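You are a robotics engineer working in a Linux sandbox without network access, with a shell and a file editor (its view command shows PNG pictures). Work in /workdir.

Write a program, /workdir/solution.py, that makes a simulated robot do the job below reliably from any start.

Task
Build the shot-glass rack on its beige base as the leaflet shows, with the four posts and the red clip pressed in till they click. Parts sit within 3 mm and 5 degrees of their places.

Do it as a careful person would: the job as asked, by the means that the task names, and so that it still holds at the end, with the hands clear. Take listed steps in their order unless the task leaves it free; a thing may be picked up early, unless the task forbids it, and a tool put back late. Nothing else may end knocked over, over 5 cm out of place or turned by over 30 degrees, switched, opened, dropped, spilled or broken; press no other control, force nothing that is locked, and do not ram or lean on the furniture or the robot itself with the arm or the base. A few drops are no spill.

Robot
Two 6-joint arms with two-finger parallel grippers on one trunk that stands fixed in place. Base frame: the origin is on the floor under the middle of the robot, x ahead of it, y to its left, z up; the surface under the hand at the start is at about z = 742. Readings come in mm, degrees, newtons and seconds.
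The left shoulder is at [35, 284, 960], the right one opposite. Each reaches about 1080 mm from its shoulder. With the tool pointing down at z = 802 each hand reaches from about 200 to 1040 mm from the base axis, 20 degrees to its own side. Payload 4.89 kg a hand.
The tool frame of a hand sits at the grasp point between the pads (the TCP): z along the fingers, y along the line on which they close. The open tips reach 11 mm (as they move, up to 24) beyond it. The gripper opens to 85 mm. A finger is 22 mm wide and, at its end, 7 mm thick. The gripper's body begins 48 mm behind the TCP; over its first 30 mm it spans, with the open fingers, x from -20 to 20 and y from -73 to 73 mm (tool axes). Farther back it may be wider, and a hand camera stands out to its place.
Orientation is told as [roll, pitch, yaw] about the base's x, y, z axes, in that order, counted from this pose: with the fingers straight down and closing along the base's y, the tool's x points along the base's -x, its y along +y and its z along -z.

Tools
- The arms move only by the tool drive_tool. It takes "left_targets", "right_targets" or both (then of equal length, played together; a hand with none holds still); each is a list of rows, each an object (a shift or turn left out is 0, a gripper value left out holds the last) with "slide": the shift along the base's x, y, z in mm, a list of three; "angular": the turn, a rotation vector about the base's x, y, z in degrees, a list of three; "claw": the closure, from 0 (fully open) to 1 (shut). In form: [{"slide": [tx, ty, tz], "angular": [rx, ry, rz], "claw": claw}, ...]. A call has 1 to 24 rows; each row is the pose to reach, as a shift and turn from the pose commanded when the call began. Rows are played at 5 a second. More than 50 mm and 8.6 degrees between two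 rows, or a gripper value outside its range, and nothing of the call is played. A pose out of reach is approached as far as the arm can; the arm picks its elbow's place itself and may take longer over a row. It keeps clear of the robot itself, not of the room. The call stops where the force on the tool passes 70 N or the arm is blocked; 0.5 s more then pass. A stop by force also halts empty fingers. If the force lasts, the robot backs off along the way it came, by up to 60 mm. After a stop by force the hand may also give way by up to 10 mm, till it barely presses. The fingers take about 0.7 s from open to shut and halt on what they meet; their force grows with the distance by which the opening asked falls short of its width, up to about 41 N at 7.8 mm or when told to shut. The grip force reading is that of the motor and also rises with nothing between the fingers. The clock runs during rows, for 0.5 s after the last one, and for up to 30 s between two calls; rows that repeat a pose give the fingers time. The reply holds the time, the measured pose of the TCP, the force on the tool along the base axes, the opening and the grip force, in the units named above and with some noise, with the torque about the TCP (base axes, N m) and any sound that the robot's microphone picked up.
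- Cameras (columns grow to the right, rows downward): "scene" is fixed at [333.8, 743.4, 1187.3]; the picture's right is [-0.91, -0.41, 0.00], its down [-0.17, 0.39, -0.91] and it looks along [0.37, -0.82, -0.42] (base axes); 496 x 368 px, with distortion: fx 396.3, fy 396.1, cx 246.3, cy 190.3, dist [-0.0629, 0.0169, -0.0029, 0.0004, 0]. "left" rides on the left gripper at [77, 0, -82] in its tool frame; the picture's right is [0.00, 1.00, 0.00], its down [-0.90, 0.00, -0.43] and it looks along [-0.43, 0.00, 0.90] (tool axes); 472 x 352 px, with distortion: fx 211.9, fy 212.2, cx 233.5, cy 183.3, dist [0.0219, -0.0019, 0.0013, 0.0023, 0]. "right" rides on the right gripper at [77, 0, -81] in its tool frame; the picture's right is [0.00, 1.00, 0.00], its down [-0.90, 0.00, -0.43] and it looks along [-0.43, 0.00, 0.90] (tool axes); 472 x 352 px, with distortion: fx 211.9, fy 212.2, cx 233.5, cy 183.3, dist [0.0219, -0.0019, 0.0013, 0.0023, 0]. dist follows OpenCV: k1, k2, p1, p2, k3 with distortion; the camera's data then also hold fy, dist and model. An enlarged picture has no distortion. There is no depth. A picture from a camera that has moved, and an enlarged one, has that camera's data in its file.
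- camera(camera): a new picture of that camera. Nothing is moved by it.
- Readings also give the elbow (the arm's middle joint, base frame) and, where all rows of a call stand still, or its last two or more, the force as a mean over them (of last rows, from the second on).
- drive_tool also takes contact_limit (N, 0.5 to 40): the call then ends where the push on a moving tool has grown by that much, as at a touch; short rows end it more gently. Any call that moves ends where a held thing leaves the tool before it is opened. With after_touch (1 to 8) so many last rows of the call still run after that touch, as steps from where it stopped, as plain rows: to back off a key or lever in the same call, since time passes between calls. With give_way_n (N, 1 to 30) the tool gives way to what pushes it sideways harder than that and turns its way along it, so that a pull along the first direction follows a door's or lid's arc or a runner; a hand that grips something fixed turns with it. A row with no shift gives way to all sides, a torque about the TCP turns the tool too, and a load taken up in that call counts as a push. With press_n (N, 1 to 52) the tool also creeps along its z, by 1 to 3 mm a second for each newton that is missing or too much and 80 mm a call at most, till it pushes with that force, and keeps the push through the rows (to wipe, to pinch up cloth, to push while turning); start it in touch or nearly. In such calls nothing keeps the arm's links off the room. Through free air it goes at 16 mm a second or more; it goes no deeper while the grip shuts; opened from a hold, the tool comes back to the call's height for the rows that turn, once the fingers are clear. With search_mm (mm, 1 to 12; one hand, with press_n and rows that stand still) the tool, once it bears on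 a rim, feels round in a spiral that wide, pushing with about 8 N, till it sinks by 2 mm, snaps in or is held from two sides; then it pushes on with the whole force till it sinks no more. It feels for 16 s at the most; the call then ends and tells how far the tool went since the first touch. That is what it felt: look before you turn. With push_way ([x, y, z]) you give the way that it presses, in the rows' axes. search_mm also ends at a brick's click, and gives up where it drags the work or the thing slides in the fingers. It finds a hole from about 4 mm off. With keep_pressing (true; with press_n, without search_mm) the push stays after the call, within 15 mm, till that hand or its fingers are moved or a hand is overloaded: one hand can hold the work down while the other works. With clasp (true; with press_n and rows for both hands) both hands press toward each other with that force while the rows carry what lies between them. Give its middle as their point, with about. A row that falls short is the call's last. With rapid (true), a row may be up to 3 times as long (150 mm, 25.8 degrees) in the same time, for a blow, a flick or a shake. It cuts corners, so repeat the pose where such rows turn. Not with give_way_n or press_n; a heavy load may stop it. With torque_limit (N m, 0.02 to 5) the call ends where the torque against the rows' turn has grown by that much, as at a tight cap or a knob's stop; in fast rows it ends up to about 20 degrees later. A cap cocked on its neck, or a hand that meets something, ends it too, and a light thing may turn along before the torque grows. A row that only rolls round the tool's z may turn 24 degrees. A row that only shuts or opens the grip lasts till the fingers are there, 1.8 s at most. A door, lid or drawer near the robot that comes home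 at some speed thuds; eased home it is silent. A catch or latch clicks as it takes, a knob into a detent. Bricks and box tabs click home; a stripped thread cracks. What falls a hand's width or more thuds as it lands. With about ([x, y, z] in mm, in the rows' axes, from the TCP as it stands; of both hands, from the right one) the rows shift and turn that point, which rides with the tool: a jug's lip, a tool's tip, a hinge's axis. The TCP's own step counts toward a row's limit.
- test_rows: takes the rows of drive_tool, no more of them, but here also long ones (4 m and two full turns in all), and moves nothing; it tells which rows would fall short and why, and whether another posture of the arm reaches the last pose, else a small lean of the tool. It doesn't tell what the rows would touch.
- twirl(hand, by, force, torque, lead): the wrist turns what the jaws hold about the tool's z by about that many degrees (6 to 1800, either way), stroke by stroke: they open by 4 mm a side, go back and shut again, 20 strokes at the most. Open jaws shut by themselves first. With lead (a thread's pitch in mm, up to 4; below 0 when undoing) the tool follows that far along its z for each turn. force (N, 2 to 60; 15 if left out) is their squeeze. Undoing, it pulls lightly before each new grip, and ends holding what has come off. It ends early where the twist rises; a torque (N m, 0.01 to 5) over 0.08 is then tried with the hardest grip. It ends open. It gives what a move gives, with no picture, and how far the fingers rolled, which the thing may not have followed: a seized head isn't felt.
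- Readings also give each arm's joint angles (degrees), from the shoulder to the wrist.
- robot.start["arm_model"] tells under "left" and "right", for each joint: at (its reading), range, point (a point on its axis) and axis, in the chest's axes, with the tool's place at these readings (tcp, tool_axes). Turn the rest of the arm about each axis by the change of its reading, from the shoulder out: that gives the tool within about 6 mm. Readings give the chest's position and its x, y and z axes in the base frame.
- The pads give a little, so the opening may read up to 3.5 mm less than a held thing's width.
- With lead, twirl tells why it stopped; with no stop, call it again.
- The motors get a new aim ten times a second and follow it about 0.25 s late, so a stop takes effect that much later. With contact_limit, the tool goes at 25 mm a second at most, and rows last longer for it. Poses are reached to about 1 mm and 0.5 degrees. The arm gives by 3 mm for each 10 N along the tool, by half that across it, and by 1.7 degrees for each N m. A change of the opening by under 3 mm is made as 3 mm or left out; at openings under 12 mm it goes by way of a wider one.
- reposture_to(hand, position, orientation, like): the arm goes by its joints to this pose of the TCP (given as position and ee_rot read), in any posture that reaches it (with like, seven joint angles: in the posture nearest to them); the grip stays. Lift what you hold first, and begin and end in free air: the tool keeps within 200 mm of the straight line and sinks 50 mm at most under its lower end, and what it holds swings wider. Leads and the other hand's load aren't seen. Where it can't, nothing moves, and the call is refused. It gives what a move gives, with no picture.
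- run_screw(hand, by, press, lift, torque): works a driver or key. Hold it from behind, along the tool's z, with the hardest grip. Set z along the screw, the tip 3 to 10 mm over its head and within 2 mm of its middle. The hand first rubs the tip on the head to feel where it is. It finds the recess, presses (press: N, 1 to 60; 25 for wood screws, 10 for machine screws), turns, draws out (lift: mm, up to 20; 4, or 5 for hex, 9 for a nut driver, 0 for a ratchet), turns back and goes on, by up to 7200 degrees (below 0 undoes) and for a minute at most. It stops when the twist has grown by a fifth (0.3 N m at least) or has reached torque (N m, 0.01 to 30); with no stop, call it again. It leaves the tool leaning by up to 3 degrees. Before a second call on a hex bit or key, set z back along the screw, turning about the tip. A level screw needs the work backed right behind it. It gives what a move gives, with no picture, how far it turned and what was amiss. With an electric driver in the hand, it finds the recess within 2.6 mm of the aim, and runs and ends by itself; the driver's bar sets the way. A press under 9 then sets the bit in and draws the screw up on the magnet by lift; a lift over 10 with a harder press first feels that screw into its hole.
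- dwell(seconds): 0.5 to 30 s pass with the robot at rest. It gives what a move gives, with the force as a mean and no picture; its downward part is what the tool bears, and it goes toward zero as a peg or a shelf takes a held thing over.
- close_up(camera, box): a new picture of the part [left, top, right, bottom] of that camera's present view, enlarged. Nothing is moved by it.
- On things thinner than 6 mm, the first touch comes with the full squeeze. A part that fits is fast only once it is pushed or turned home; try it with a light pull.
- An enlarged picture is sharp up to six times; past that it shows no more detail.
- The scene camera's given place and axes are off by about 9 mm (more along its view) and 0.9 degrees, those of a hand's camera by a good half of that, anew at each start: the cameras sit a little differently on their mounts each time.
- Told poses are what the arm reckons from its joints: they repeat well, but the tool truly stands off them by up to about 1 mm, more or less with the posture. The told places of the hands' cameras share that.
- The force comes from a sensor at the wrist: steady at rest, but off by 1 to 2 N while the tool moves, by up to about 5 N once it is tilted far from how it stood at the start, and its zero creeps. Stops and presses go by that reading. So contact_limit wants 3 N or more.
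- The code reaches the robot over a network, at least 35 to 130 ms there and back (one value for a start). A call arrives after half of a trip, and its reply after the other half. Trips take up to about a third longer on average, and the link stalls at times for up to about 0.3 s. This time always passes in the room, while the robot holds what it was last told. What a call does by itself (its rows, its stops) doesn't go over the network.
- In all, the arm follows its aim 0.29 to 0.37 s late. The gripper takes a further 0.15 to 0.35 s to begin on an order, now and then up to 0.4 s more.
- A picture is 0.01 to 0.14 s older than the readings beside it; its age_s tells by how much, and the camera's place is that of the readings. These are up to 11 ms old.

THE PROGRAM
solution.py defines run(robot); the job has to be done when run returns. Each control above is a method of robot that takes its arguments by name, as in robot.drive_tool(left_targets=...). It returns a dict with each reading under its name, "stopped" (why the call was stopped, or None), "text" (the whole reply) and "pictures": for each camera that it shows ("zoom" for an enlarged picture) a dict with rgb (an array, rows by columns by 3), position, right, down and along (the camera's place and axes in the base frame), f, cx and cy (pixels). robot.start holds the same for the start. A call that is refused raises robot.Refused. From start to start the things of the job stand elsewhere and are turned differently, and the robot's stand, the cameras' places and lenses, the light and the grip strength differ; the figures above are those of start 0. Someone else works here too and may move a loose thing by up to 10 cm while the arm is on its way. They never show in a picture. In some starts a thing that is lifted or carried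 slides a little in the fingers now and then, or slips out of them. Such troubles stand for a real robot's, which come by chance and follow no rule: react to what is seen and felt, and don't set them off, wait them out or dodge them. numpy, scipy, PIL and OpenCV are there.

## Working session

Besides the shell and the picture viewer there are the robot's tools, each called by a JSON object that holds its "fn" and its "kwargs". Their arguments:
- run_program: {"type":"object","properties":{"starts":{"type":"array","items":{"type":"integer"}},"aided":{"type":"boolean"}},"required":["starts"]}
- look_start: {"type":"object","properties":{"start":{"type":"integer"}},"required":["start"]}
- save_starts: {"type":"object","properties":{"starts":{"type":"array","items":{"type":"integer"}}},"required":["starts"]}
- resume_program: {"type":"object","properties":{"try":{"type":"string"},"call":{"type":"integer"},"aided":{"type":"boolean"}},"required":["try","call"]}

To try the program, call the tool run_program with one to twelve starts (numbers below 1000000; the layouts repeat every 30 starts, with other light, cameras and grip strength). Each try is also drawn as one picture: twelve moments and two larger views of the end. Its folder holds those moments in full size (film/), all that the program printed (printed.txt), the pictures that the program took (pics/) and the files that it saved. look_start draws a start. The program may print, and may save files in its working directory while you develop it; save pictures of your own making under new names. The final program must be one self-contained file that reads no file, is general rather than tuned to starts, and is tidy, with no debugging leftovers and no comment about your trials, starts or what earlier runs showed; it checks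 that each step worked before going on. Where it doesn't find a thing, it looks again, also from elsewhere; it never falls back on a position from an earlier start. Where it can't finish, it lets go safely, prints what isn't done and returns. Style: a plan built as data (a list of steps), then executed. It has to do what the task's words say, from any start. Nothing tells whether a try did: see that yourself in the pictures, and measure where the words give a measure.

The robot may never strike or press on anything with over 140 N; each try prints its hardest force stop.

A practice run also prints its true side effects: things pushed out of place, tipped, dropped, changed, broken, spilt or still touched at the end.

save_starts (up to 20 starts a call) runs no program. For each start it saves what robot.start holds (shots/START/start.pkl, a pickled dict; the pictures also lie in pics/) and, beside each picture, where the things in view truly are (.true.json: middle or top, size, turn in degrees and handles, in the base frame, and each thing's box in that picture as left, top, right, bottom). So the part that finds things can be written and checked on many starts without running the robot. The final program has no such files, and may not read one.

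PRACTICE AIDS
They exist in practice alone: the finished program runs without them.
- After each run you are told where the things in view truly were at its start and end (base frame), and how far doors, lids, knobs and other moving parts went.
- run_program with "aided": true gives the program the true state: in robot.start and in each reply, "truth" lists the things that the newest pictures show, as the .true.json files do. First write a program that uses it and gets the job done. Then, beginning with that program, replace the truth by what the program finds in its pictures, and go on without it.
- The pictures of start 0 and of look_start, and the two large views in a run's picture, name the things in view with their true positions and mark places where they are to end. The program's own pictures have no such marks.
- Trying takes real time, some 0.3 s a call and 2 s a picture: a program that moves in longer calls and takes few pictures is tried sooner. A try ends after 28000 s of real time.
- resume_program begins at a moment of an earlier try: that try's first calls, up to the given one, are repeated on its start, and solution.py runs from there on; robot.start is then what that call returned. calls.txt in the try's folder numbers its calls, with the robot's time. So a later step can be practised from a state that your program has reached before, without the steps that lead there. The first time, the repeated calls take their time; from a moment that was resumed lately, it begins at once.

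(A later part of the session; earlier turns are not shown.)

```bash
cd /workdir && cat src/a_geometry.py src/b_shapes.py
```

```text
"""Builds the shot-glass rack in the leaflet's order: dividers, clip, posts, rails.

Parts are found by fitting their known edges to the hand cameras' pictures. The cameras are
first calibrated on the rack's base. A part that lies on its side is passed to the other hand
to get it upright. Poses are 4 x 4 matrices; units are mm, degrees and newtons.
"""
import functools
import itertools
from collections import namedtuple

import cv2
import numpy as np
from numpy.linalg import inv, norm
from scipy.optimize import least_squares
from scipy.spatial.transform import Rotation


class Trouble(Exception):
    """A step did not work out."""


# ---------------------------------------------------------------- rigid motions

def pose(xyz=(0, 0, 0), rpy=(0, 0, 0)):
    T = np.eye(4)
    T[:3, :3] = Rotation.from_euler("xyz", rpy, degrees=True).as_matrix()
    T[:3, 3] = xyz
    return T


def turn(roll=0, pitch=0, yaw=0):
    return pose(rpy=(roll, pitch, yaw))


def from_vector(v):
    """The pose for a shift and a rotation vector."""
    T = np.eye(4)
    T[:3, :3] = Rotation.from_rotvec(v[3:], degrees=True).as_matrix()
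    T[:3, 3] = v[:3]
    return T


def difference(T, T0):
    """The shift and rotation vector that lead from T0 to T."""
    rotation = Rotation.from_matrix(T[:3, :3] @ T0[:3, :3].T)
    return np.r_[T[:3, 3] - T0[:3, 3], rotation.as_rotvec(degrees=True)]


def apply(T, points):
    return np.asarray(points, float) @ T[:3, :3].T + T[:3, 3]


def raised(T, height):
    return pose((0, 0, height)) @ T


def unit(v):
    return v / np.maximum(norm(v, axis=-1, keepdims=True), 1e-9)


def wrap(degrees):
    return (degrees + 180) % 360 - 180


# ---------------------------------------------------------------- shapes

# A mark is a sample of an edge: point, tangent, normal of its face (0: any) and the side on
# which that face lies (1: left of the tangent, -1: right of it, 0: not used).

def line(a, b, count, normal=(0, 0, 0), side=0):
    a, b = np.array(a, float), np.array(b, float)
    return [np.r_[a + (b - a) * t, unit(b - a), normal, side]
            for t in (np.arange(count) + 0.5) / count]


def rectangle(centre, size, counts, side=1):
    """The rim of a level face (side 1) or of a hole in one (side -1)."""
    marks = []
    for k, (out_x, out_y) in enumerate([(0, -1), (1, 0), (0, 1), (-1, 0)]):
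        middle = np.add(centre, (out_x * size[0] / 2, out_y * size[1] / 2, 0))
        half = 0.42 * size[k % 2] * np.array([-out_y, out_x, 0])
        marks += line(middle - half, middle + half, counts[k % 2], (0, 0, 1), side)
    return marks


def ring(centre, radius, count, normal=(0, 0, 1), side=-1):
    angles = np.arange(count) * 2 * np.pi / count
    return [np.r_[np.add(centre, (radius * c, radius * s, 0)), -s, c, 0, normal, side]
            for c, s in zip(np.cos(angles), np.sin(angles))]


def box(x, y, z):
    return np.sort([x, y, z], axis=1).T.astype(float)


def box_edges(corners, count):
    marks = []
    for axis, i, j in itertools.product(range(3), (0, 1), (0, 1)):
        ends = np.zeros((2, 3))
        ends[:, axis] = corners[:, axis] + (1.5, -1.5)
        ends[:, axis - 1], ends[:, axis - 2] = corners[i, axis - 1], corners[j, axis - 2]
        marks += line(ends[0], ends[1], count)
    return marks


class Shape:
    """A solid made of boxes and of rods (radius, z0, z1) about its z axis."""

    def __init__(self, boxes=(), rods=(), marks=(), spots=(), colour="grey", axis=0):
        self.boxes = np.reshape(boxes, (-1, 2, 3))
        self.rods = rods
        self.marks = np.reshape(marks, (-1, 10))
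        self.spots = np.reshape(spots, (-1, 3))
        self.colour = colour
        self.axis = axis
        round_bounds = [box((-r, r), (-r, r), (z0, z1)) for r, z0, z1 in rods]
        self.bounds = np.reshape([*self.boxes, *round_bounds], (-1, 2, 3))
        self.low, self.high = self.bounds.min((0, 1)), self.bounds.max((0, 1))
        self.middle = (self.low + self.high) / 2
        self.radius = norm(self.high - self.middle)

    def marks_from(self, eye):
        """The marks, with the outlines that the rods show to this eye."""
        marks = [self.marks]
        for r, z0, z1 in self.rods:
            spread = np.arccos(min(1, r / max(np.hypot(eye[0], eye[1]), 1e-9)))
            for angle in np.arctan2(eye[1], eye[0]) + np.array([spread, -spread]):
                x, y = r * np.cos(angle), r * np.sin(angle)
                marks += line((x, y, z0 + 1), (x, y, z1 - 1), int((z1 - z0) / 3))
        return np.vstack(marks)

    def hides(self, points, eye, grow=-0.15):
        """Which of the points the solid hides from the eye, all in its own frame."""
        rays = eye - points
        rays[np.abs(rays) < 1e-6] = 1e-6
        a = (self.boxes[:, :1] - grow - points) / rays
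        b = (self.boxes[:, 1:] + grow - points) / rays
        enter, leave = np.minimum(a, b).max(2), np.maximum(a, b).min(2)
        hidden = (np.maximum(enter, 0) < np.minimum(leave, 1)).any(0)
        for r, z0, z1 in self.rods:
            level = (rays[:, :2] ** 2).sum(1)
            nearest = -(points[:, :2] * rays[:, :2]).sum(1) / level
            square = nearest ** 2 - ((points[:, :2] ** 2).sum(1) - (r + grow) ** 2) / level
            half = np.sqrt(np.maximum(square, 0))
            a, b = (np.array([[z0 - grow], [z1 + grow]]) - points[:, 2]) / rays[:, 2]
            enter = np.maximum(nearest - half, np.minimum(a, b))
            leave = np.minimum(nearest + half, np.maximum(a, b))
            hidden |= np.maximum(enter, 0) < np.minimum(leave, 1)
        return hidden

    def distance(self, points):
        """From each point to the solid; below zero inside it."""
        def outside(excess):
            return norm(np.maximum(excess, 0), axis=-1) + np.minimum(excess.max(-1), 0)

        found = list(outside(np.maximum(self.boxes[:, :1] - points, points - self.boxes[:, 1:])))
        for r, z0, z1 in self.rods:
            height = np.maximum(z0 - points[:, 2], points[:, 2] - z1)
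            found.append(outside(np.c_[norm(points[:, :2], axis=1) - r, height]))
        return np.min(found, axis=0)

    def skin(self):
        """Points that cover the surface."""
        points = []
        for low, high in self.boxes:
            counts = np.clip(np.ceil((high - low) / 7), 1, 4 + (high - low) // 25).astype(int) + 1
            grid = np.array(list(itertools.product(*map(np.linspace, low, high, counts))))
            points.extend(grid[((grid == low) | (grid == high)).any(1)])
        for r, z0, z1 in self.rods:
            points += [mark[:3] for z in np.linspace(z0, z1, 4) for mark in ring((0, 0, z), r, 10)]
        return np.array(points)

    def clearance(self, T, other, other_T, enough=30):
        """The gap between this solid at pose T and another, as far as it is less than enough."""
        relative = inv(other_T) @ T
        points = apply(relative, self.skin)
        points = points[((points > other.low - enough) & (points < other.high + enough)).all(1)]
        if not len(points):
            return enough
        return min(enough, other.distance(points).min(),
                   self.distance(apply(inv(relative), other.skin)).min())


CORNERS = [(x, y) for x in (-117, 117) for y in (-95, 95)]


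def base_shape():
    boxes = [box((-20, 20), (-112, -90), (0, 20)), box((-11, 11), (-104.5, -99.5), (20, 33)),
             box((-108, 108), (-86, 86), (0, 6))]
    marks = rectangle((0, -101, 20), (40, 22), (10, 5))
    del marks[15:25]
    spots = [(x, -108, 20) for x in (-14, 0, 14)]
    for x, y in CORNERS:
        boxes.append(box((x - 11, x + 11), (y - 11, y + 11), (0, 42)))
        marks += rectangle((x, y, 42), (22, 22), (4, 4)) + ring((x, y, 42), 5.65, 12)
        spots += [(x + dx, y + dy, 42) for dx in (-7, 7) for dy in (-7, 7)]
    for s in (-1, 1):
        boxes += [box((108 * s, 112 * s), (-84, 84), (0, 42)),
                  box((-106, 106), (86 * s, 90 * s), (0, 42))]
        spots += [(110 * s, t, 42) for t in (-66, -22, 22, 66)]
        spots += [(t, 88 * s, 42) for t in (-88, -44, 0, 44, 88)]
    marks += rectangle((0, 0, 42), (224, 180), (24, 20))
    marks += rectangle((0, 0, 42), (216, 172), (14, 12), -1)
    for x, y in itertools.product(range(-77, 78, 22), range(-55, 56, 22)):
        marks += rectangle((x, y, 6), (16, 16), (1, 1), -1)
    return Shape(boxes, marks=marks, spots=spots, colour="beige")


def divider_shape(length, top_notches, colour):
    end = length / 2
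    stops = [-end - 1.5, *top_notches, end + 1.5]
    marks = []
    for a, b in zip(stops, stops[1:]):
        marks += rectangle(((a + b) / 2, 0, 50), (b - a - 9, 4), (int((b - a) / 7), 0))
    for s in (-1, 1):
        marks += line((end * s, -1.2, 47), (end * s, 1.2, 47), 5, (0, 0, 1), s)
        face = (0, s, 0)
        marks += line((-end, 2 * s, 0), (end, 2 * s, 0), 11, face)
        marks += line((-end, 2 * s, 50), (end, 2 * s, 50), 11, face)
        for x in (-end, end):
            marks += line((x, 2 * s, 5), (x, 2 * s, 45), 8, face)
    spots = [(x, 0, 49) for x in np.linspace(8 - end, end - 8, 13)]
    return Shape([box((-end, end), (-2, 2), (0, 47)), box((3 - end, end - 3), (-2, 2), (47, 50))],
                 marks=marks, spots=spots, colour=colour)


def rail_shape(length, lug_top, colour):
    hole = length / 2 - 11
    boxes = [box((11 - hole, hole - 11), (-11, 11), (0, 16))]
    side = 1 if colour == "beige" else 0
    marks = rectangle((0, 0, 16), (length - 44, 22), (24, 6 * side), side)
    for s in (-1, 1):
        boxes.append(box((s * hole - 11, s * hole + 11), (-11, 11), (lug_top - 8, lug_top)))
        marks += rectangle((s * hole, 0, lug_top), (22, 22), (4, 0), side)
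        marks += line((s * length / 2, -9, lug_top), (s * length / 2, 9, lug_top), 6,
                      (0, 0, 1), s * side)
        marks += ring((s * hole, 0, lug_top), 4.55, 14, side=-side)
    spots = [(x, 0, 16) for x in np.linspace(20 - hole, hole - 20, 9)]
    return Shape(boxes, marks=marks, spots=spots, colour=colour)


def post_shape():
    marks = []
    for z, radius, count in [(0, 3.2, 10), (12, 10, 24), (52, 10, 24), (71, 2.2, 10)]:
        marks += ring((0, 0, z), radius, count, (0, 0, 0), 0)
    return Shape(rods=[(5.5, 2.5, 12), (10, 12, 52), (4, 52, 69), (2.2, 0, 2.5), (2.2, 69, 71)],
                 marks=marks, spots=[(0, 0, z) for z in (20, 32, 44)], axis=2)


def clip_shape():
    block, fin = box((-18, 18), (-10, 10), (0, 15)), box((-17.7, 17.7), (-3, 3), (15, 37))
    spots = [(x, 0, z) for x in (-12, 0, 12) for z in (7, 20, 31)]
    return Shape([block, fin], marks=box_edges(block, 6) + box_edges(fin, 5), spots=spots,
                 colour="red")


def post_holder_shape():
    marks = rectangle((0, 0, 18.5), (186, 38), (16, 8), 0)
    return Shape([box((-93, 93), (-19, 19), (0, 18.5))], marks=marks,
                 spots=[(x, 0, 18.5) for x in (-50, 0, 50)])


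def pump_stand_shape():
    """The neighbouring job's stand, with the room that its pumps take."""
    return Shape([box((-87.5, 87.5), (-58, 58), (0, 26)), box((-75, 75), (-44, 44), (26, 135))],
                 marks=rectangle((0, 0, 26), (175, 116), (16, 12), 0),
                 spots=[(x, y, 26) for x in (-83, 83) for y in (-53, 53)])


def leaflet_shape():
    marks = []
    for y in (0, 8, 95, 182, 269, 297):
        marks += line((-200, y, 0), (200, y, 0), 16)
    for x in (-210, -201, -67, 67, 201, 210):
        marks += line((x, 8, 0), (x, 269, 0), 8)
    return Shape([box((-210, 210), (0, 297), (-60, 0))], marks=marks,
                 spots=[(x, 4, 0) for x in (-150, 0, 150)])


def fingertip(gap):
    """How far the fingertips reach beyond the TCP at this opening."""
    return -33 + np.sqrt(57 ** 2 - (gap / 2 - 5.4) ** 2)


@functools.cache
def gripper_shape(gap, whole=True):
    """The hand at this opening; if not whole, only what its own camera can see of it."""
    tip, half = fingertip(gap), gap / 2
    boxes = [box((-20, 20), (-42, 42), (-90, -46))]
    if whole:
        boxes += [box((-38, 38), (-38, 38), (-200, -88)), box((-55, -33), (-25, 25), (-122, -75)),
                  box((38, 100), (-22, 22), (-116, -78)), box((-60, 60), (-60, 60), (-300, -190))]
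    for s in (-1, 1):
        boxes += [box((-11, 11), (s * half, s * (half + 7)), (tip - 6, tip)),
                  box((-11, 11), (s * half, s * (half + 11.5)), (tip - 38, tip - 6)),
                  box((-14, 14), (s * half, s * (half + 32)), (tip - 54, tip - 38)),
                  box((-19, 19), (s * 5, s * (half * 0.55 + 50)), (-48, tip - 54)),
                  box((-19, 19), (s * 5, s * (half * 0.25 + 63)), (-76 - half * 0.4, -48))]
    return Shape(boxes)


# A way in which a thing can rest: its pose over the table, and the turns that are searched.
Rest = namedtuple("Rest", "pose yaws")
Kind = namedtuple("Kind", "shape rests count")
LEVEL = Rest(pose(), range(0, 180, 2))
IN_HOLDER = Rest(pose((0, 0, 5)), range(0, 180, 2))
KINDS = {
    "base": Kind(base_shape(), [Rest(pose(), range(0, 360, 2))], 1),
    "leaflet": Kind(leaflet_shape(), [Rest(pose((0, 0, 4), (60, 0, 0)), range(250, 290))], 1),
    "pump stand": Kind(pump_stand_shape(), [Rest(pose(), range(-20, 20, 2))], 1),
    "long divider": Kind(divider_shape(215, (-66, -22, 22, 66), "blue"), [IN_HOLDER], 3),
    "short divider": Kind(divider_shape(171, (), "green"), [IN_HOLDER], 4),
    "long rail": Kind(rail_shape(256, 8, "beige"), [LEVEL], 2),
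    "short rail": Kind(rail_shape(212, 16, "grey"), [LEVEL], 2),
    "clip": Kind(clip_shape(), [Rest(pose(), range(0, 180, 10)),
                                Rest(pose((0, 18, 10), (90, 0, 0)), range(0, 360, 10)),
                                Rest(pose((0, 17, 14.1), (107.7, 0, 0)), range(0, 360, 10))], 1),
    "post holder": Kind(post_holder_shape(), [LEVEL], 1),
    "post": Kind(post_shape(), [Rest(pose((0, 32, 10), (90, 0, 0)), range(0, 360, 6))], 4),
}
HOLDER_HOLES = [pose((x, 0, 6.5)) for x in (-75, -25, 25, 75)]
```

```bash
cd /workdir && cat src/c_vision.py
```

```text
# ---------------------------------------------------------------- vision

# Chroma is log(red / green), log(blue / green), against the camera's own grey.
CHROMA = {"beige": (0.08, -0.16), "blue": (-0.6, 0.65), "green": (-0.65, -0.45),
          "red": (1.2, 0.0), "grey": (0, 0)}
# The mix of red, green and blue in which a lit face of each colour stands out.
STANDS_OUT = {"beige": (1.1, 0, -1), "blue": (-0.7, -0.3, 1.05), "green": (-0.5, 1.05, -0.5),
              "red": (1, -0.5, -0.5), "grey": (1, 1, 1)}

# How far a fit may move a thing: shift (mm) and turn (degrees) along and about x, y, z.
FREE = np.array([4, 4, 6, 1, 1, 1.5])
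ON_TABLE = np.array([5, 5, 0.05, 0.02, 0.02, 8])
IN_JAWS = np.array([5, 0.3, 3, 0.3, 4, 0.4])
SCATTER = np.vstack([np.zeros(6), np.random.default_rng(0).triangular(-1.3, 0, 1.3, (2500, 6))])



class Thing:
    """Something of a known kind at a pose, and how well the pictures bore that out."""

    def __init__(self, kind, T, quality=1):
        self.kind, self.pose, self.quality = kind, T, quality
        self.shape = KINDS[kind].shape

    @property
    def middle(self):
        return apply(self.pose, self.shape.middle)

    def corners(self, margin=0):
        limits = zip(self.shape.low - margin, self.shape.high + margin)
        return apply(self.pose, list(itertools.product(*limits)))

    def clearance(self, other):
        return self.shape.clearance(self.pose, other.shape, other.pose)

    def moved(self, T):
        return Thing(self.kind, T @ self.pose, self.quality)


def likeness(rgb, colour):
    """From 0 to 1, how well these white-balanced pixels match the colour."""
    logs = np.log(np.maximum(rgb, 0) + 4)
    chroma = logs[..., ::2] - logs[..., 1:2]
    wanted = np.array(CHROMA[colour], np.float32)
    if colour == "grey":
        return np.exp(-(chroma ** 2).sum(-1) / 0.16 ** 2)
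    strength = chroma @ wanted / (wanted @ wanted)
    aside = norm(chroma - strength[..., None] * wanted, axis=-1)
    allowed = 0.08 + 0.4 * norm(chroma, axis=-1)
    return np.clip(strength * 2 - 0.3, 0, 1) * np.exp(-(aside / allowed) ** 2)


def told_pose(picture):
    axes = np.c_[picture["right"], picture["down"], picture["along"]]
    T = pose(picture["position"])
    T[:3, :3] = Rotation.from_matrix(axes).as_matrix()
    return T


def white_of(picture):
    pixels = picture["rgb"].reshape(-1, 3).astype(np.float32)
    pixels = pixels[(pixels.min(1) > 40) & (pixels.max(1) < 245)]
    return np.median(pixels / pixels[:, 1:2], axis=0)


class View:
    """A hand camera's picture, free of distortion, with the camera's place."""

    def __init__(self, picture, arm):
        self.arm = arm
        self.told = told_pose(picture)
        self.tool = self.told @ inv(arm.mount)
        self.gripper = gripper_shape(round(arm.gap), whole=False)
        self.f = picture["f"]
        self.K = np.array([[self.f, 0, picture["cx"]], [0, picture.get("fy", self.f), picture["cy"]],
                           [0, 0, 1]])
        image = picture["rgb"].astype(np.float32) / arm.white
        self.size = image.shape[1::-1]
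        if "dist" in picture:
            maps = cv2.initUndistortRectifyMap(self.K, np.array(picture["dist"], float), None,
                                               self.K, self.size, cv2.CV_32FC1)
            image = cv2.remap(image, *maps, cv2.INTER_CUBIC, borderMode=cv2.BORDER_REPLICATE)
        self.image = cv2.GaussianBlur(image, (0, 0), 0.7)
        slope = norm(np.diff(self.image[::3], axis=1), axis=2)
        self.grain = max(0.5, float(np.percentile(slope, 35)))

    @property
    def camera(self):
        return self.told @ self.arm.mount_error

    @property
    def eye(self):
        return self.camera[:3, 3]

    def project(self, points):
        """Pixels and depths of these points."""
        local = apply(inv(self.camera), points)
        return (local @ self.K.T)[:, :2] / np.maximum(local[:, 2:], 1e-3), local[:, 2]

    def sees(self, points, others=()):
        """Which points are in the picture, and not behind the fingers or the other things."""
        pixels, depth = self.project(points)
        seen = (depth > 20) & (pixels > 3).all(1) & (pixels < np.array(self.size) - 4).all(1)
        screens = [(self.gripper, self.tool)] + [(t.shape, t.pose) for t in others]
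        for shape, T in screens:
            back = inv(T)
            seen[seen] = ~shape.hides(apply(back, points[seen]), apply(back, self.eye), 0.5)
        return seen

    def sample(self, pixels):
        pixels = pixels.astype(np.float32)
        return cv2.remap(self.image, pixels[..., 0], pixels[..., 1], cv2.INTER_CUBIC,
                         borderMode=cv2.BORDER_REPLICATE)

    def free(self):
        """1 where the picture shows the room, 0 where it shows the gripper."""
        columns, rows = np.meshgrid(*(np.arange(2, n, 4) for n in self.size))
        rays = np.c_[columns.ravel(), rows.ravel(), np.ones(rows.size)] @ inv(self.K).T
        free = self.sees(apply(self.camera, 200 * rays)).reshape(rows.shape)
        return cv2.resize(cv2.erode(free.astype(np.float32), None), self.size)


class Edges:
    """The edges that a view shows within reach mm of each visible mark of a thing."""

    def __init__(self, view, thing, others, reach):
        shape, T = thing.shape, thing.pose
        eye = apply(inv(T), view.eye)
        marks = shape.marks_from(eye)
        sight = unit(eye - marks[:, :3])
        facing = (marks[:, 6:9] * sight).sum(1) > 0.3 * norm(marks[:, 6:9], axis=1) - 1e-6
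        facing &= np.abs((marks[:, 3:6] * sight).sum(1)) < 0.93
        marks = marks[facing & ~shape.hides(marks[:, :3], eye)]
        marks = marks[view.sees(apply(T, marks[:, :3]), others)]
        self.count = len(marks)
        if not self.count:
            return
        self.lengthwise = np.abs(marks[:, 3 + shape.axis]) > 0.99
        self.points = apply(T, marks[:, :3])
        pixels, depth = view.project(self.points)
        self.pixel = depth / view.f
        along = unit(view.project(apply(T, marks[:, :3] + 0.1 * marks[:, 3:6]))[0] - pixels)
        across = along[:, ::-1] * (1, -1)
        local = apply(inv(view.camera), self.points)
        self.way = np.c_[across, -(across * local[:, :2]).sum(1) / depth] @ view.camera[:3, :3].T

        half = np.ceil(max(3, reach / np.median(self.pixel))) + 1
        steps = np.arange(-half, half + 0.1, 0.5)
        strip = pixels[:, None] + steps[:, None] * across[:, None]
        profile = sum(view.sample(strip + k * along[:, None]) for k in (-1.2, 0, 1.2)) / 3
        change = profile[:, 2:] - profile[:, :-2]
        slope = norm(change, axis=2)
        before, slope, after = slope[:, :-2], slope[:, 1:-1], slope[:, 2:]
        rising = change[:, 1:-1] @ np.float32(STANDS_OUT[shape.colour]) * marks[:, 9:]
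        peak = slope * ((slope >= before) & (slope > after) & (rising >= 0)
                        & (slope > 1.5 * view.grain + 1))
        self.strength = np.sqrt(peak / np.maximum(peak.max(1, keepdims=True), 1e-6))
        between = 0.25 * (before - after) / np.minimum(before - 2 * slope + after, -1e-6)
        self.offsets = (steps[2:-2] + np.clip(between, -0.5, 0.5)) * self.pixel[:, None]

    def jacobian(self, frame):
        """How far each mark moves toward its edge as the thing shifts and turns in the frame."""
        way = self.way @ frame[:3, :3]
        return np.c_[way, np.radians(np.cross(apply(inv(frame), self.points), way))]

    def support(self, shifts):
        """How well the edges bear out each column of shifts of the marks."""
        spread = int(2 * (0.7 / np.median(self.pixel) + 0.6))
        near = np.pad(self.strength.astype(np.float32), ((0, 0), (spread + 1,) * 2))
        near = cv2.blur(cv2.dilate(near, np.ones((1, 2 * spread + 1))), (spread | 1, 1))
        index = np.round(2 * shifts / self.pixel[:, None]).astype(int) + near.shape[1] // 2
        found = np.take_along_axis(near, np.clip(index, 0, near.shape[1] - 1), 1)
        return sum(found[group].mean(0) for group in self.groups())

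    def nearest(self, window):
        """For each mark, the offset and strength of the best edge within the window."""
        window = np.maximum(window, 0.3 + 0.5 * self.pixel[:, None])
        strength = self.strength * (np.abs(self.offsets) < window)
        best = np.arange(self.count), (strength * np.exp(-(self.offsets / window) ** 2)).argmax(1)
        return self.offsets[best], strength[best]

    def groups(self):
        """The marks along the shape's axis and those across it, as far as there are enough."""
        return [group for group in (self.lengthwise, ~self.lengthwise) if group.sum() > 3]


def fit(thing, view, freedom=ON_TABLE, others=(), axes=np.eye(3)):
    """Moves a thing, within its freedom about these axes, until its edges meet the view's.

    The quality is the share of marks that found their edge, along the shape's axis or across
    it, whichever is less, lowered where the colour is wrong.
    """
    frame = pose(thing.middle)
    frame[:3, :3] = axes
    reach = freedom[:3].max()
    edges = Edges(view, thing, others, 1.5 * reach)
    if edges.count < 10:
        return Thing(thing.kind, thing.pose, 0)
    limits = np.minimum(freedom, np.repeat([reach, np.degrees(reach / thing.shape.radius)], 3))
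    trials = SCATTER * limits
    v = trials[edges.support(edges.jacobian(frame) @ trials.T).argmax()].copy()
    for window in (2, 1.3, 0.9, 0.7, None):
        moved = thing.moved(frame @ from_vector(v) @ inv(frame))
        edges = Edges(view, moved, others, 2.5)
        if edges.count < 10 or edges.lengthwise.sum() > edges.count - 4:
            return Thing(thing.kind, thing.pose, 0)
        offset, strength = edges.nearest(window or 0)
        if window is None:
            break
        jacobian, noise = edges.jacobian(frame @ pose(v[:3])), 0.15 + 0.3 * edges.pixel
        step = np.zeros(6)
        for scale in (1, 0.5, 0.25):
            miss = (offset - jacobian @ step) / np.maximum(noise, window * scale)
            weight = 0.2 * strength / noise ** 2 / (1 + miss ** 2) ** 2
            normal = jacobian.T @ (jacobian * weight[:, None]) + np.diag(freedom ** -2.0)
            step = np.linalg.solve(normal, jacobian.T @ (weight * offset) - v / freedom ** 2)
        v += step
    moved.quality = min(strength[group].sum() / (group.sum() + 2) for group in edges.groups())
    spots = apply(moved.pose, thing.shape.spots)
    pixels = view.project(spots[view.sees(spots, others)])[0]
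    if len(pixels):
        moved.quality *= min(1, 2 * likeness(view.sample(pixels[None]), thing.shape.colour).mean())
    return moved


def best_of(things):
    return max(things, key=lambda thing: thing.quality)


@functools.cache
def template(kind, rest):
    """The marks and spots of a resting thing that show from above, over the table's frame."""
    shape, T = KINDS[kind].shape, KINDS[kind].rests[rest].pose
    marks = shape.marks_from(apply(inv(T), (0, 0, 1e4)))
    eyes = apply(inv(T), [(x, y, 1e4) for x in (-2e3, 2e3) for y in (-2e3, 2e3)])
    shown = sum(~shape.hides(marks[:, :3], eye, -0.5) for eye in eyes) >= 3
    points, tangents, normals = (marks[:, k:k + 3] @ T[:3, :3].T for k in (0, 3, 6))
    shown &= (np.abs(tangents[:, 2]) < 0.9) & (normals[:, 2] > norm(normals, axis=1) - 0.1)
    angles = np.degrees(np.arctan2(tangents[:, 1], tangents[:, 0]))
    groups = []
    lengthwise = np.abs(marks[:, 3 + shape.axis]) > 0.99
    for group in (shown & lengthwise, shown & ~lengthwise):
        keep = np.random.default_rng(0).permutation(np.flatnonzero(group))[:70]
        groups += [(points[keep] + T[:3, 3], angles[keep])] * bool(len(keep))
    return groups, apply(T, shape.spots)


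class TopView:
    """The views merged into maps of the table from above, one for each height."""

    CELL = 2.0
    BORDER = 120

    def __init__(self, views, table, low, high):
        self.views, self.table = views, table
        self.cells = np.ceil((np.array(high) - low) / self.CELL).astype(int)
        self.origin = np.array(low, float)
        self.layers, self.maps = {}, {}

    def layer(self, height):
        """Edge directions (as doubled angles) and colours in the plane at this height."""
        if height not in self.layers:
            size = tuple(self.cells + 2 * self.BORDER)
            corner = self.origin - self.BORDER * self.CELL
            plane = np.array([[self.CELL, 0, corner[0]], [0, self.CELL, corner[1]],
                              [0, 0, self.table + height], [0, 0, 1]])
            x, y = (corner[k] + self.CELL * np.arange(size[k], dtype=np.float32) for k in (0, 1))
            total, weights = 0, 1e-6
            for view in self.views:
                drop = view.eye[2] - self.table - height
                shrink = min(1, 1.3 * drop / view.f / self.CELL)
                source = np.dstack([view.image, view.free])
                if shrink < 0.9:
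                    source = cv2.GaussianBlur(source, (0, 0), 0.5 / shrink)
                warp = view.K @ inv(view.camera)[:3] @ plane
                flat = cv2.warpPerspective(source, warp, size,
                                           flags=cv2.INTER_LINEAR | cv2.WARP_INVERSE_MAP)
                rgb = np.ascontiguousarray(flat[..., :3])
                gx, gy = (cv2.Sobel(rgb, -1, k, 1 - k, scale=1 / 8) for k in (1, 0))
                xx, yy, xy = (cv2.transform(g, np.ones((1, 3))) for g in (gx * gx, gy * gy, gx * gy))
                energy = xx + yy + np.float32((1.5 * view.grain + 3) ** 2)
                slant = ((x - view.eye[0]) ** 2 + (y[:, None] - view.eye[1]) ** 2) / drop ** 2
                weight = (cv2.erode(flat[..., 3], None) * (slant < 1.7) / (1 + slant) ** 3 / shrink
                          * (drop > 50)).astype(np.float32)
                total = total + weight[..., None] * np.dstack([(yy - xx) / energy, -2 * xy / energy, rgb])
                weights = weights + weight
            self.layers[height] = total / weights[..., None]
        return self.layers[height]

    def response(self, height, wanted):
        """Where an edge runs at the wanted angle, or where the wanted colour shows."""
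        key = (round(height / 4) * 4, wanted)
        if key not in self.maps:
            layer = self.layer(key[0])
            if wanted in CHROMA:
                found = likeness(layer[..., 2:], wanted)
            else:
                angle = np.radians(2 * wanted)
                found = layer[..., :2] @ np.float32([np.cos(angle), np.sin(angle)])
                found = (found + cv2.dilate(found, cv2.getStructuringElement(cv2.MORPH_CROSS, (3, 3)))) / 2
            self.maps[key] = found.astype(np.float32)
        return self.maps[key]

    def average(self, points, wanted):
        total = np.zeros(self.cells[::-1], np.float32)
        for point, what in zip(points, wanted):
            column, row = np.round(point[:2] / self.CELL).astype(int) + self.BORDER
            total += self.response(point[2], what)[row:row + len(total), column:column + total.shape[1]]
        return np.maximum(total / len(points), 0)

    def guesses(self, kind, rest, count, taken=(), yaws=None):
        """The poses at which the resting thing matches best, outside the things in taken."""
        shape, resting = KINDS[kind].shape, KINDS[kind].rests[rest]
        groups, spots = template(kind, rest)
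        best, best_yaw = np.zeros((2, *self.cells[::-1]), np.float32)
        for yaw in resting.yaws if yaws is None else yaws:
            turned = turn(yaw=yaw)
            score = self.average(apply(turned, spots), itertools.repeat(shape.colour))
            for points, angles in groups:
                wanted = np.round((angles + yaw) / 15) % 12 * 15
                score *= np.sqrt(self.average(apply(turned, points), wanted))
            best_yaw[score > best] = yaw
            best = np.maximum(best, score)
        self.maps.clear()
        for thing in taken:
            outline = np.round((thing.corners()[:, :2] - self.origin) / self.CELL).astype(np.int32)
            cv2.fillConvexPoly(best, cv2.convexHull(outline), 0)
        poses = []
        while len(poses) < count and best.max() > 0.1:
            row, column = np.unravel_index(best.argmax(), best.shape)
            x, y = self.origin + self.CELL * np.array([column, row])
            poses.append(pose((x, y, self.table), (0, 0, best_yaw[row, column])))
            cv2.circle(best, (int(column), int(row)), 6, 0, -1)
        return poses

    def confirm(self, thing, others=()):
        """Fits a thing in the views that show it most sharply; two of them have to agree."""
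        def sharpness(view):
            return min(1, view.f / norm(view.eye - thing.middle))

        def merit(view):
            return view.sees(thing.corners()).mean() ** 2 * view.f / norm(view.eye - thing.middle) ** 2

        views = sorted(self.views, key=merit)[-3:]
        fits = [fit(thing, view, others=others) for view in views]
        shares = [t.quality * (view.sees(t.corners()).mean() * sharpness(view)) ** 0.3
                  for t, view in zip(fits, views)]
        return Thing(thing.kind, fits[np.argmax(shares)].pose, np.mean(sorted(shares)[-2:]))

    def find(self, kind, taken=()):
        """Things of this kind that are not among those taken, the clearest first."""
        found = []
        for number, rest in enumerate(KINDS[kind].rests):
            ends = (0, 180) if np.ptp(rest.yaws) > 180 else (0,)
            for T in self.guesses(kind, number, 4 * KINDS[kind].count, taken):
                found += [self.confirm(Thing(kind, T @ turn(yaw=end) @ rest.pose)) for end in ends]
        kept = []
        for thing in sorted(found, key=lambda t: -t.quality):
            if all(thing.clearance(other) > (-1 if kind == "post" else 4) for other in kept):
                kept.append(thing)
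        return kept


def sight_base(view, base):
    """Where the base seems to be in the view of a camera whose mounting is not known yet."""
    middle, yaw = base.pose[:2, 3], np.degrees(np.arctan2(base.pose[1, 0], base.pose[0, 0]))
    best = Thing("base", base.pose, 0)
    for height in base.pose[2, 3] + np.array([0, 7, -7, 14, -14, 21, -21]):
        top = TopView([view], height, middle - 36, middle + 36)
        for T in top.guesses("base", 0, 1, yaws=yaw + np.arange(-4.5, 5, 1.5)):
            best = best_of([best, fit(Thing("base", T), view, FREE)])
        if best.quality > 0.85:
            break
    return best


def calibrate(arms, views, base):
    """Sets the cameras' mounting errors so that all views put the base at one place."""
    sightings = [(view, sight_base(view, base)) for view in views]
    sightings = [(view, inv(view.camera) @ t.pose) for view, t in sightings if t.quality > 0.6]
    if any(sum(view.arm is arm for view, _ in sightings) < 2 for arm in arms):
        raise Trouble("the base does not show clearly enough to calibrate the cameras")
    points = np.array([(x, y, 42) for x, y in CORNERS])

    def unpack(x, arm):
        own = x[1:].reshape(2, 9)[arms.index(arm)]
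        return own[:6], base.pose @ pose((own[6], own[7], x[0]), (0, 0, own[8]))

    def misses(x):
        found = [x[:1] / 2] + [unpack(x, arm)[0] / np.repeat([6, 0.6], 3) for arm in arms]
        for view, sighting in sightings:
            error, T = unpack(x, view.arm)
            seen = view.told @ from_vector(error) @ sighting
            found.append(2 * (apply(seen, points) - apply(T, points)).ravel())
        return np.concatenate(found)

    x = least_squares(misses, np.zeros(19)).x
    for arm in arms:
        error, T = unpack(x, arm)
        arm.mount_error = from_vector(error)
    ends = [Thing("base", T @ turn(yaw=end)) for end in (0, 180)]
    return max(ends, key=lambda base: sum(fit(base, view).quality for view in views))
```

```bash
cd /workdir && cat src/d_arms.py src/e_grasps.py
```

```text
# ---------------------------------------------------------------- arms

FLIP = turn(pitch=180)
WRIST_BACK, WRIST_ASIDE, WRIST_LINK = 242, 134, 100
STRETCH_RANGE, ROLL_LIMIT = (250, 806), 168


def tool_pose(xyz, pitch=0, yaw=0):
    return pose(xyz, (0, pitch, yaw)) @ FLIP


class Arm:
    """One arm's readings, geometry, camera and load."""

    def __init__(self, name, start):
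        self.name = name
        self.side = 1 if name == "left" else -1
        self.shoulder = np.add(start["chest position"], (60, 420 * self.side, 0))
        self.home = tool_pose((380, 450 * self.side, 1100))
        self.read(start)
        picture = start["pictures"][name]
        self.mount = inv(self.tool) @ told_pose(picture)
        self.mount_error = np.eye(4)
        self.white = white_of(picture)
        self.frame = np.array(picture["rgb"].shape[1::-1])
        self.focal, self.centre = picture["f"], (picture["cx"], picture["cy"])
        self.load = None

    def read(self, reply):
        self.tool = pose(reply[f"{self.name}_position"], reply[f"{self.name}_ee_rot"]) @ FLIP
        self.gap = reply[f"{self.name}_finger_gap"]
        self.force = np.array(reply[f"{self.name}_force"])

    @property
    def held(self):
        """The load, with its pose in the room."""
        return self.load.moved(self.tool)

    def wrist(self, position, pointing):
        """How far the arm stretches, and the tool's x and y axes when its last joint is at 0."""
        x, y, z = position - WRIST_BACK * pointing - self.shoulder
        aside = np.arcsin(min(1, WRIST_ASIDE / np.hypot(x, y)))
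        heading = np.arctan2(y, x) + self.side * aside
        across = np.array([-np.sin(heading), np.cos(heading), 0])
        link = unit(np.cross(pointing, across))
        stretch = norm((x, y, z) + self.side * WRIST_ASIDE * across - WRIST_LINK * link)
        return stretch, -link, np.cross(link, pointing)

    def posture(self, T):
        """The arm's stretch and the roll of its last joint at this tool pose."""
        stretch, x, y = self.wrist(T[:3, 3], T[:3, 2])
        return stretch, np.degrees(np.arctan2(T[:3, 0] @ y, T[:3, 0] @ x))

    def reaches(self, T):
        stretch, roll = self.posture(T)
        return STRETCH_RANGE[0] < stretch < STRETCH_RANGE[1] and abs(roll) < ROLL_LIMIT

    def within_reach(self, T):
        """The pose, drawn toward the shoulder as far as is needed to reach it."""
        while self.posture(T)[0] > STRETCH_RANGE[1]:
            T = pose(8 * unit((self.shoulder - T[:3, 3]) * (1, 1, 0))) @ T
        return T

    def path(self, start, goal, count):
        """Poses along a straight move, turning the way round that the last joint allows."""
        rolls = self.posture(start)[1], self.posture(goal)[1]
        poses = []
        for t in np.arange(1, count + 1) / count:
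            T = start + t * (goal - start)
            T[:3, 2] = unit(T[:3, 2])
            T[:3, 0], T[:3, 1] = self.wrist(T[:3, 3], T[:3, 2])[1:]
            poses.append(T @ turn(yaw=np.interp(t, (0, 1), rolls)))
        return poses

    def rows_needed(self, start, goal, stride):
        poses = [start, *self.path(start, goal, 6)]
        steps = np.array([difference(b, a) for a, b in zip(poses, poses[1:])])
        rows = max(norm(steps[:, :3], axis=1).max() / stride, norm(steps[:, 3:], axis=1).max() / 8)
        return max(1, int(np.ceil(6 * rows)))


class Hands:
    """Moves the two arms and takes their pictures."""

    def __init__(self, robot):
        self.robot = robot
        self.arms = [Arm(name, robot.start) for name in ("left", "right")]

    def other(self, arm):
        return self.arms[arm is self.arms[0]]

    def play(self, paths, claw=None, **options):
        for arm, path in paths.items():
            steps = [difference(T, arm.tool).tolist() for T in path]
            grip = {} if claw is None else {"claw": claw}
            options[f"{arm.name}_targets"] = [{"slide": s[:3], "angular": s[3:], **grip} for s in steps]
        reply = self.robot.drive_tool(**options)
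        for arm in self.arms:
            arm.read(reply)
        return reply

    def move(self, goals, stride=48):
        """Moves the given arms straight to their goals, through free air."""
        count = max(arm.rows_needed(arm.tool, goal, stride) for arm, goal in goals.items())
        paths = {arm: arm.path(arm.tool, goal, count) + [goal] for arm, goal in goals.items()}
        for part in np.array_split(np.arange(count + 1), 1 + count // 20):
            reply = self.play({arm: [path[k] for k in part] for arm, path in paths.items()})
            if reply["stopped"]:
                raise Trouble(reply["stopped"])

    def feel(self, arm, goal, limit=5, stride=4):
        """Moves slowly toward the goal until a touch; gives the distance that is left."""
        count = min(23, arm.rows_needed(arm.tool, goal, stride))
        self.play({arm: arm.path(arm.tool, goal, count) + [goal]}, contact_limit=limit)
        return norm(difference(goal, arm.tool)[:3])

    def press(self, arm, force, rows=8, **options):
        return self.play({arm: [arm.tool] * rows}, press_n=force, push_way=[0, 0, -1], **options)

    def set_jaws(self, arm, gap):
        self.play({arm: [arm.tool] * 2}, claw=float(np.clip(1 - gap / 85, 0, 1)))

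    def view(self, arm):
        return View(self.robot.camera(camera=arm.name)["pictures"][arm.name], arm)

    def close_view(self, arm, points):
        """A picture of these points, as large as it can be."""
        local = apply(inv(arm.tool @ arm.mount @ arm.mount_error), points)
        pixels = arm.focal * local[:, :2] / np.maximum(local[:, 2:], 10) + arm.centre
        low, high = (np.clip(p, 0, arm.frame) for p in (pixels.min(0), pixels.max(0)))
        size = arm.frame * max(1 / 6, *((high - low) / arm.frame))
        if size[0] > 0.9 * arm.frame[0]:
            return self.view(arm)
        corner = np.clip((low + high - size) / 2, 0, arm.frame - size)
        reply = self.robot.close_up(camera=arm.name, box=[*corner.tolist(), *(corner + size).tolist()])
        return View(reply["pictures"]["zoom"], arm)


# ---------------------------------------------------------------- grasps

X, Y, Z = np.eye(3)
LOOK_BACK = 70
MEETING_POINT = (470, 0, 960)


class Grasp:
    """A way to hold a part: the tool's pose in the part's frame.

    The pads close on the centre and their tips reach depth beyond it. Tilt leans the hand
    toward its camera. With lean it comes in askew, and the part squares up as the jaws close.
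    """

    def __init__(self, centre, pointing, camera_side, width, depth, tilt, lean, play, cost):
        frame = pose(centre)
        frame[:3, :3] = np.c_[camera_side, np.cross(pointing, camera_side), pointing]
        back = pose((0, 0, depth - fingertip(width)))
        self.pose = frame @ turn(pitch=-tilt) @ back
        self.approach = frame @ turn(roll=lean) @ turn(pitch=-tilt) @ back
        self.width, self.opening, self.cost = width, width + play, cost


def grasps(centre, pointing, camera_side, width, depths, tilts, leans=(0,), plays=(12,), cost=0):
    """All combinations; the first depth and the first play are the best."""
    return [Grasp(centre, pointing, camera_side, width, depth, tilt, lean, play,
                  cost + (depths[0] - depth) / 3 + (plays[0] - play) / 6 + abs(lean) / 12)
            for depth, tilt, lean, play in itertools.product(depths, tilts, leans, plays)]


def rail_grasps(offset):
    return grasps((offset, 0, 9), -Z, X, 22, (7, 4.5, 2), (0, 12, 24), (0, -10, 10), (11, 7))


DIVIDER_GRASPS = grasps((22, 0, 41), -Z, X, 4, (9,), (0, 12, 24), plays=(16,))
GRASPS = {
    "long divider": DIVIDER_GRASPS,
    "short divider": DIVIDER_GRASPS,
    "long rail": rail_grasps(30),
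    "short rail": rail_grasps(10),
    "clip": grasps((0, 0, 31), -Z, X, 6, (7, 4), (0, 15, 30), plays=(10,)) + [
        grasp for side in (Z, -Z) for grasp in
        grasps((0, 0, 7), -Y, side, 36, (8, 5), (-36, -18, 0, 18, 36), (0, -10, 10), (12, 7))],
    "post": grasps((0, 0, 42), -Z, X, 20, (10,), (0, 15, 30, 45), plays=(12, 7)) + [
        grasp for side in (Z, -Z) for height, cost in ((19, 0), (14, 1)) for grasp in
        grasps((0, 0, height), -X, side, 20, (8.5, 6, 4), (-24, -12, 0, 12, 24), (0, -10, 10),
               (12, 8, 5), cost)],
}

# One hand's hold on a part at a place; part is the part's pose, turned as suits the grasp.
Hold = namedtuple("Hold", "cost arm grasp part")
Route = namedtuple("Route", "cost thing pick place meeting")


def symmetries(kind):
    return [turn(yaw=yaw) for yaw in range(0, 360, 30 if kind == "post" else 180)]


def backed(tool, distance):
    return tool @ pose((0, 0, -distance))


def holds(arm, thing, picking):
    """The holds that the arm reaches, with room to come and go."""
    found = []
    for symmetry, grasp in itertools.product(symmetries(thing.kind), GRASPS[thing.kind]):
        part = thing.pose @ symmetry
        tool = part @ (grasp.approach if picking else grasp.pose)
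        slant = np.degrees(np.arccos(np.clip(-tool[2, 2], -1, 1)))
        if slant < 47 and all(map(arm.reaches, (tool, raised(tool, LOOK_BACK)))):
            stretch, roll = arm.posture(tool)
            cost = (slant / 20) ** 2 + stretch / 800 + max(0, stretch - 770) / 30 + abs(roll) / 250
            found.append(Hold(cost + grasp.cost * picking, arm, grasp, part))
    return found


def meeting(kind, pick, place):
    """The cheapest way to pass a part on: the cost and the two tool poses, giver first."""
    best = (np.inf, None)
    shapes = gripper_shape(pick.grasp.width), gripper_shape(place.grasp.opening)
    for symmetry in symmetries(kind):
        giver, taker = pick.grasp.pose, symmetry @ place.grasp.pose
        if abs(giver[:3, 1] @ taker[:3, 1]) > 0.1 or giver[:3, 2] @ taker[:3, 2] < -0.7:
            continue
        up = -unit(giver[:3, 2] + taker[:3, 2])
        left = unit(taker[:3, 2] - giver[:3, 2]) * pick.arm.side
        part = pose(MEETING_POINT)
        part[:3, :3] = [np.cross(left, up), left, up]
        tools = part @ giver, part @ taker
        if pick.arm.reaches(tools[0]) and place.arm.reaches(tools[1]):
            room = shapes[0].clearance(tools[0], shapes[1], tools[1])
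            cost = 4 + max(0, 2 - room) ** 2 + abs(place.arm.posture(tools[1])[1]) / 250
            if room > 0.5 and cost < best[0]:
                best = cost, tools
    return best


def plan_route(arms, thing, seat, obstacles, table):
    """The best way to take a thing to its seat, with one hand or by passing it on; or None."""
    @functools.cache
    def tightness(picking, number):
        hold = (picks if picking else places)[number]
        tool = hold.part @ (hold.grasp.approach if picking else hold.grasp.pose)
        hand = gripper_shape(hold.grasp.opening)
        if apply(tool, hand.skin)[:, 2].min() < table + 1.2:
            return np.inf
        room = min(hand.clearance(backed(tool, back), t.shape, t.pose, 8)
                   for t in obstacles if t is not thing or not picking for back in (0, 25))
        return max(0, 5 - room) ** 2 / 6

    @functools.cache
    def passing(giver, giving, taking):
        return meeting(thing.kind, picks[first[giver, giving]], places[taking])

    picks = [hold for arm in arms for hold in holds(arm, thing, True)]
    places = [hold for arm in arms for hold in holds(arm, seat, False)]
    first = {(hold.arm, hold.grasp): number for number, hold in enumerate(picks)}
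    pairs = [(pick.cost + place.cost + 4 * (pick.arm is not place.arm), i, j)
             for i, pick in enumerate(picks) for j, place in enumerate(places)
             if (pick.grasp is place.grasp if pick.arm is place.arm else place.grasp.cost == 0)]
    best = Route(60, thing, None, None, None)
    for least, i, j in sorted(pairs):
        if least >= best.cost:
            break
        pick, place, tools = picks[i], places[j], None
        cost = pick.cost + place.cost + tightness(True, i) + tightness(False, j)
        if pick.arm is not place.arm and cost + 4 < best.cost:
            extra, tools = passing(pick.arm, pick.grasp, j)
            cost += extra
        elif pick.arm is not place.arm:
            continue
        if cost < best.cost:
            best = Route(cost, thing, pick, place, tools)
    return best if best.pick else None
```

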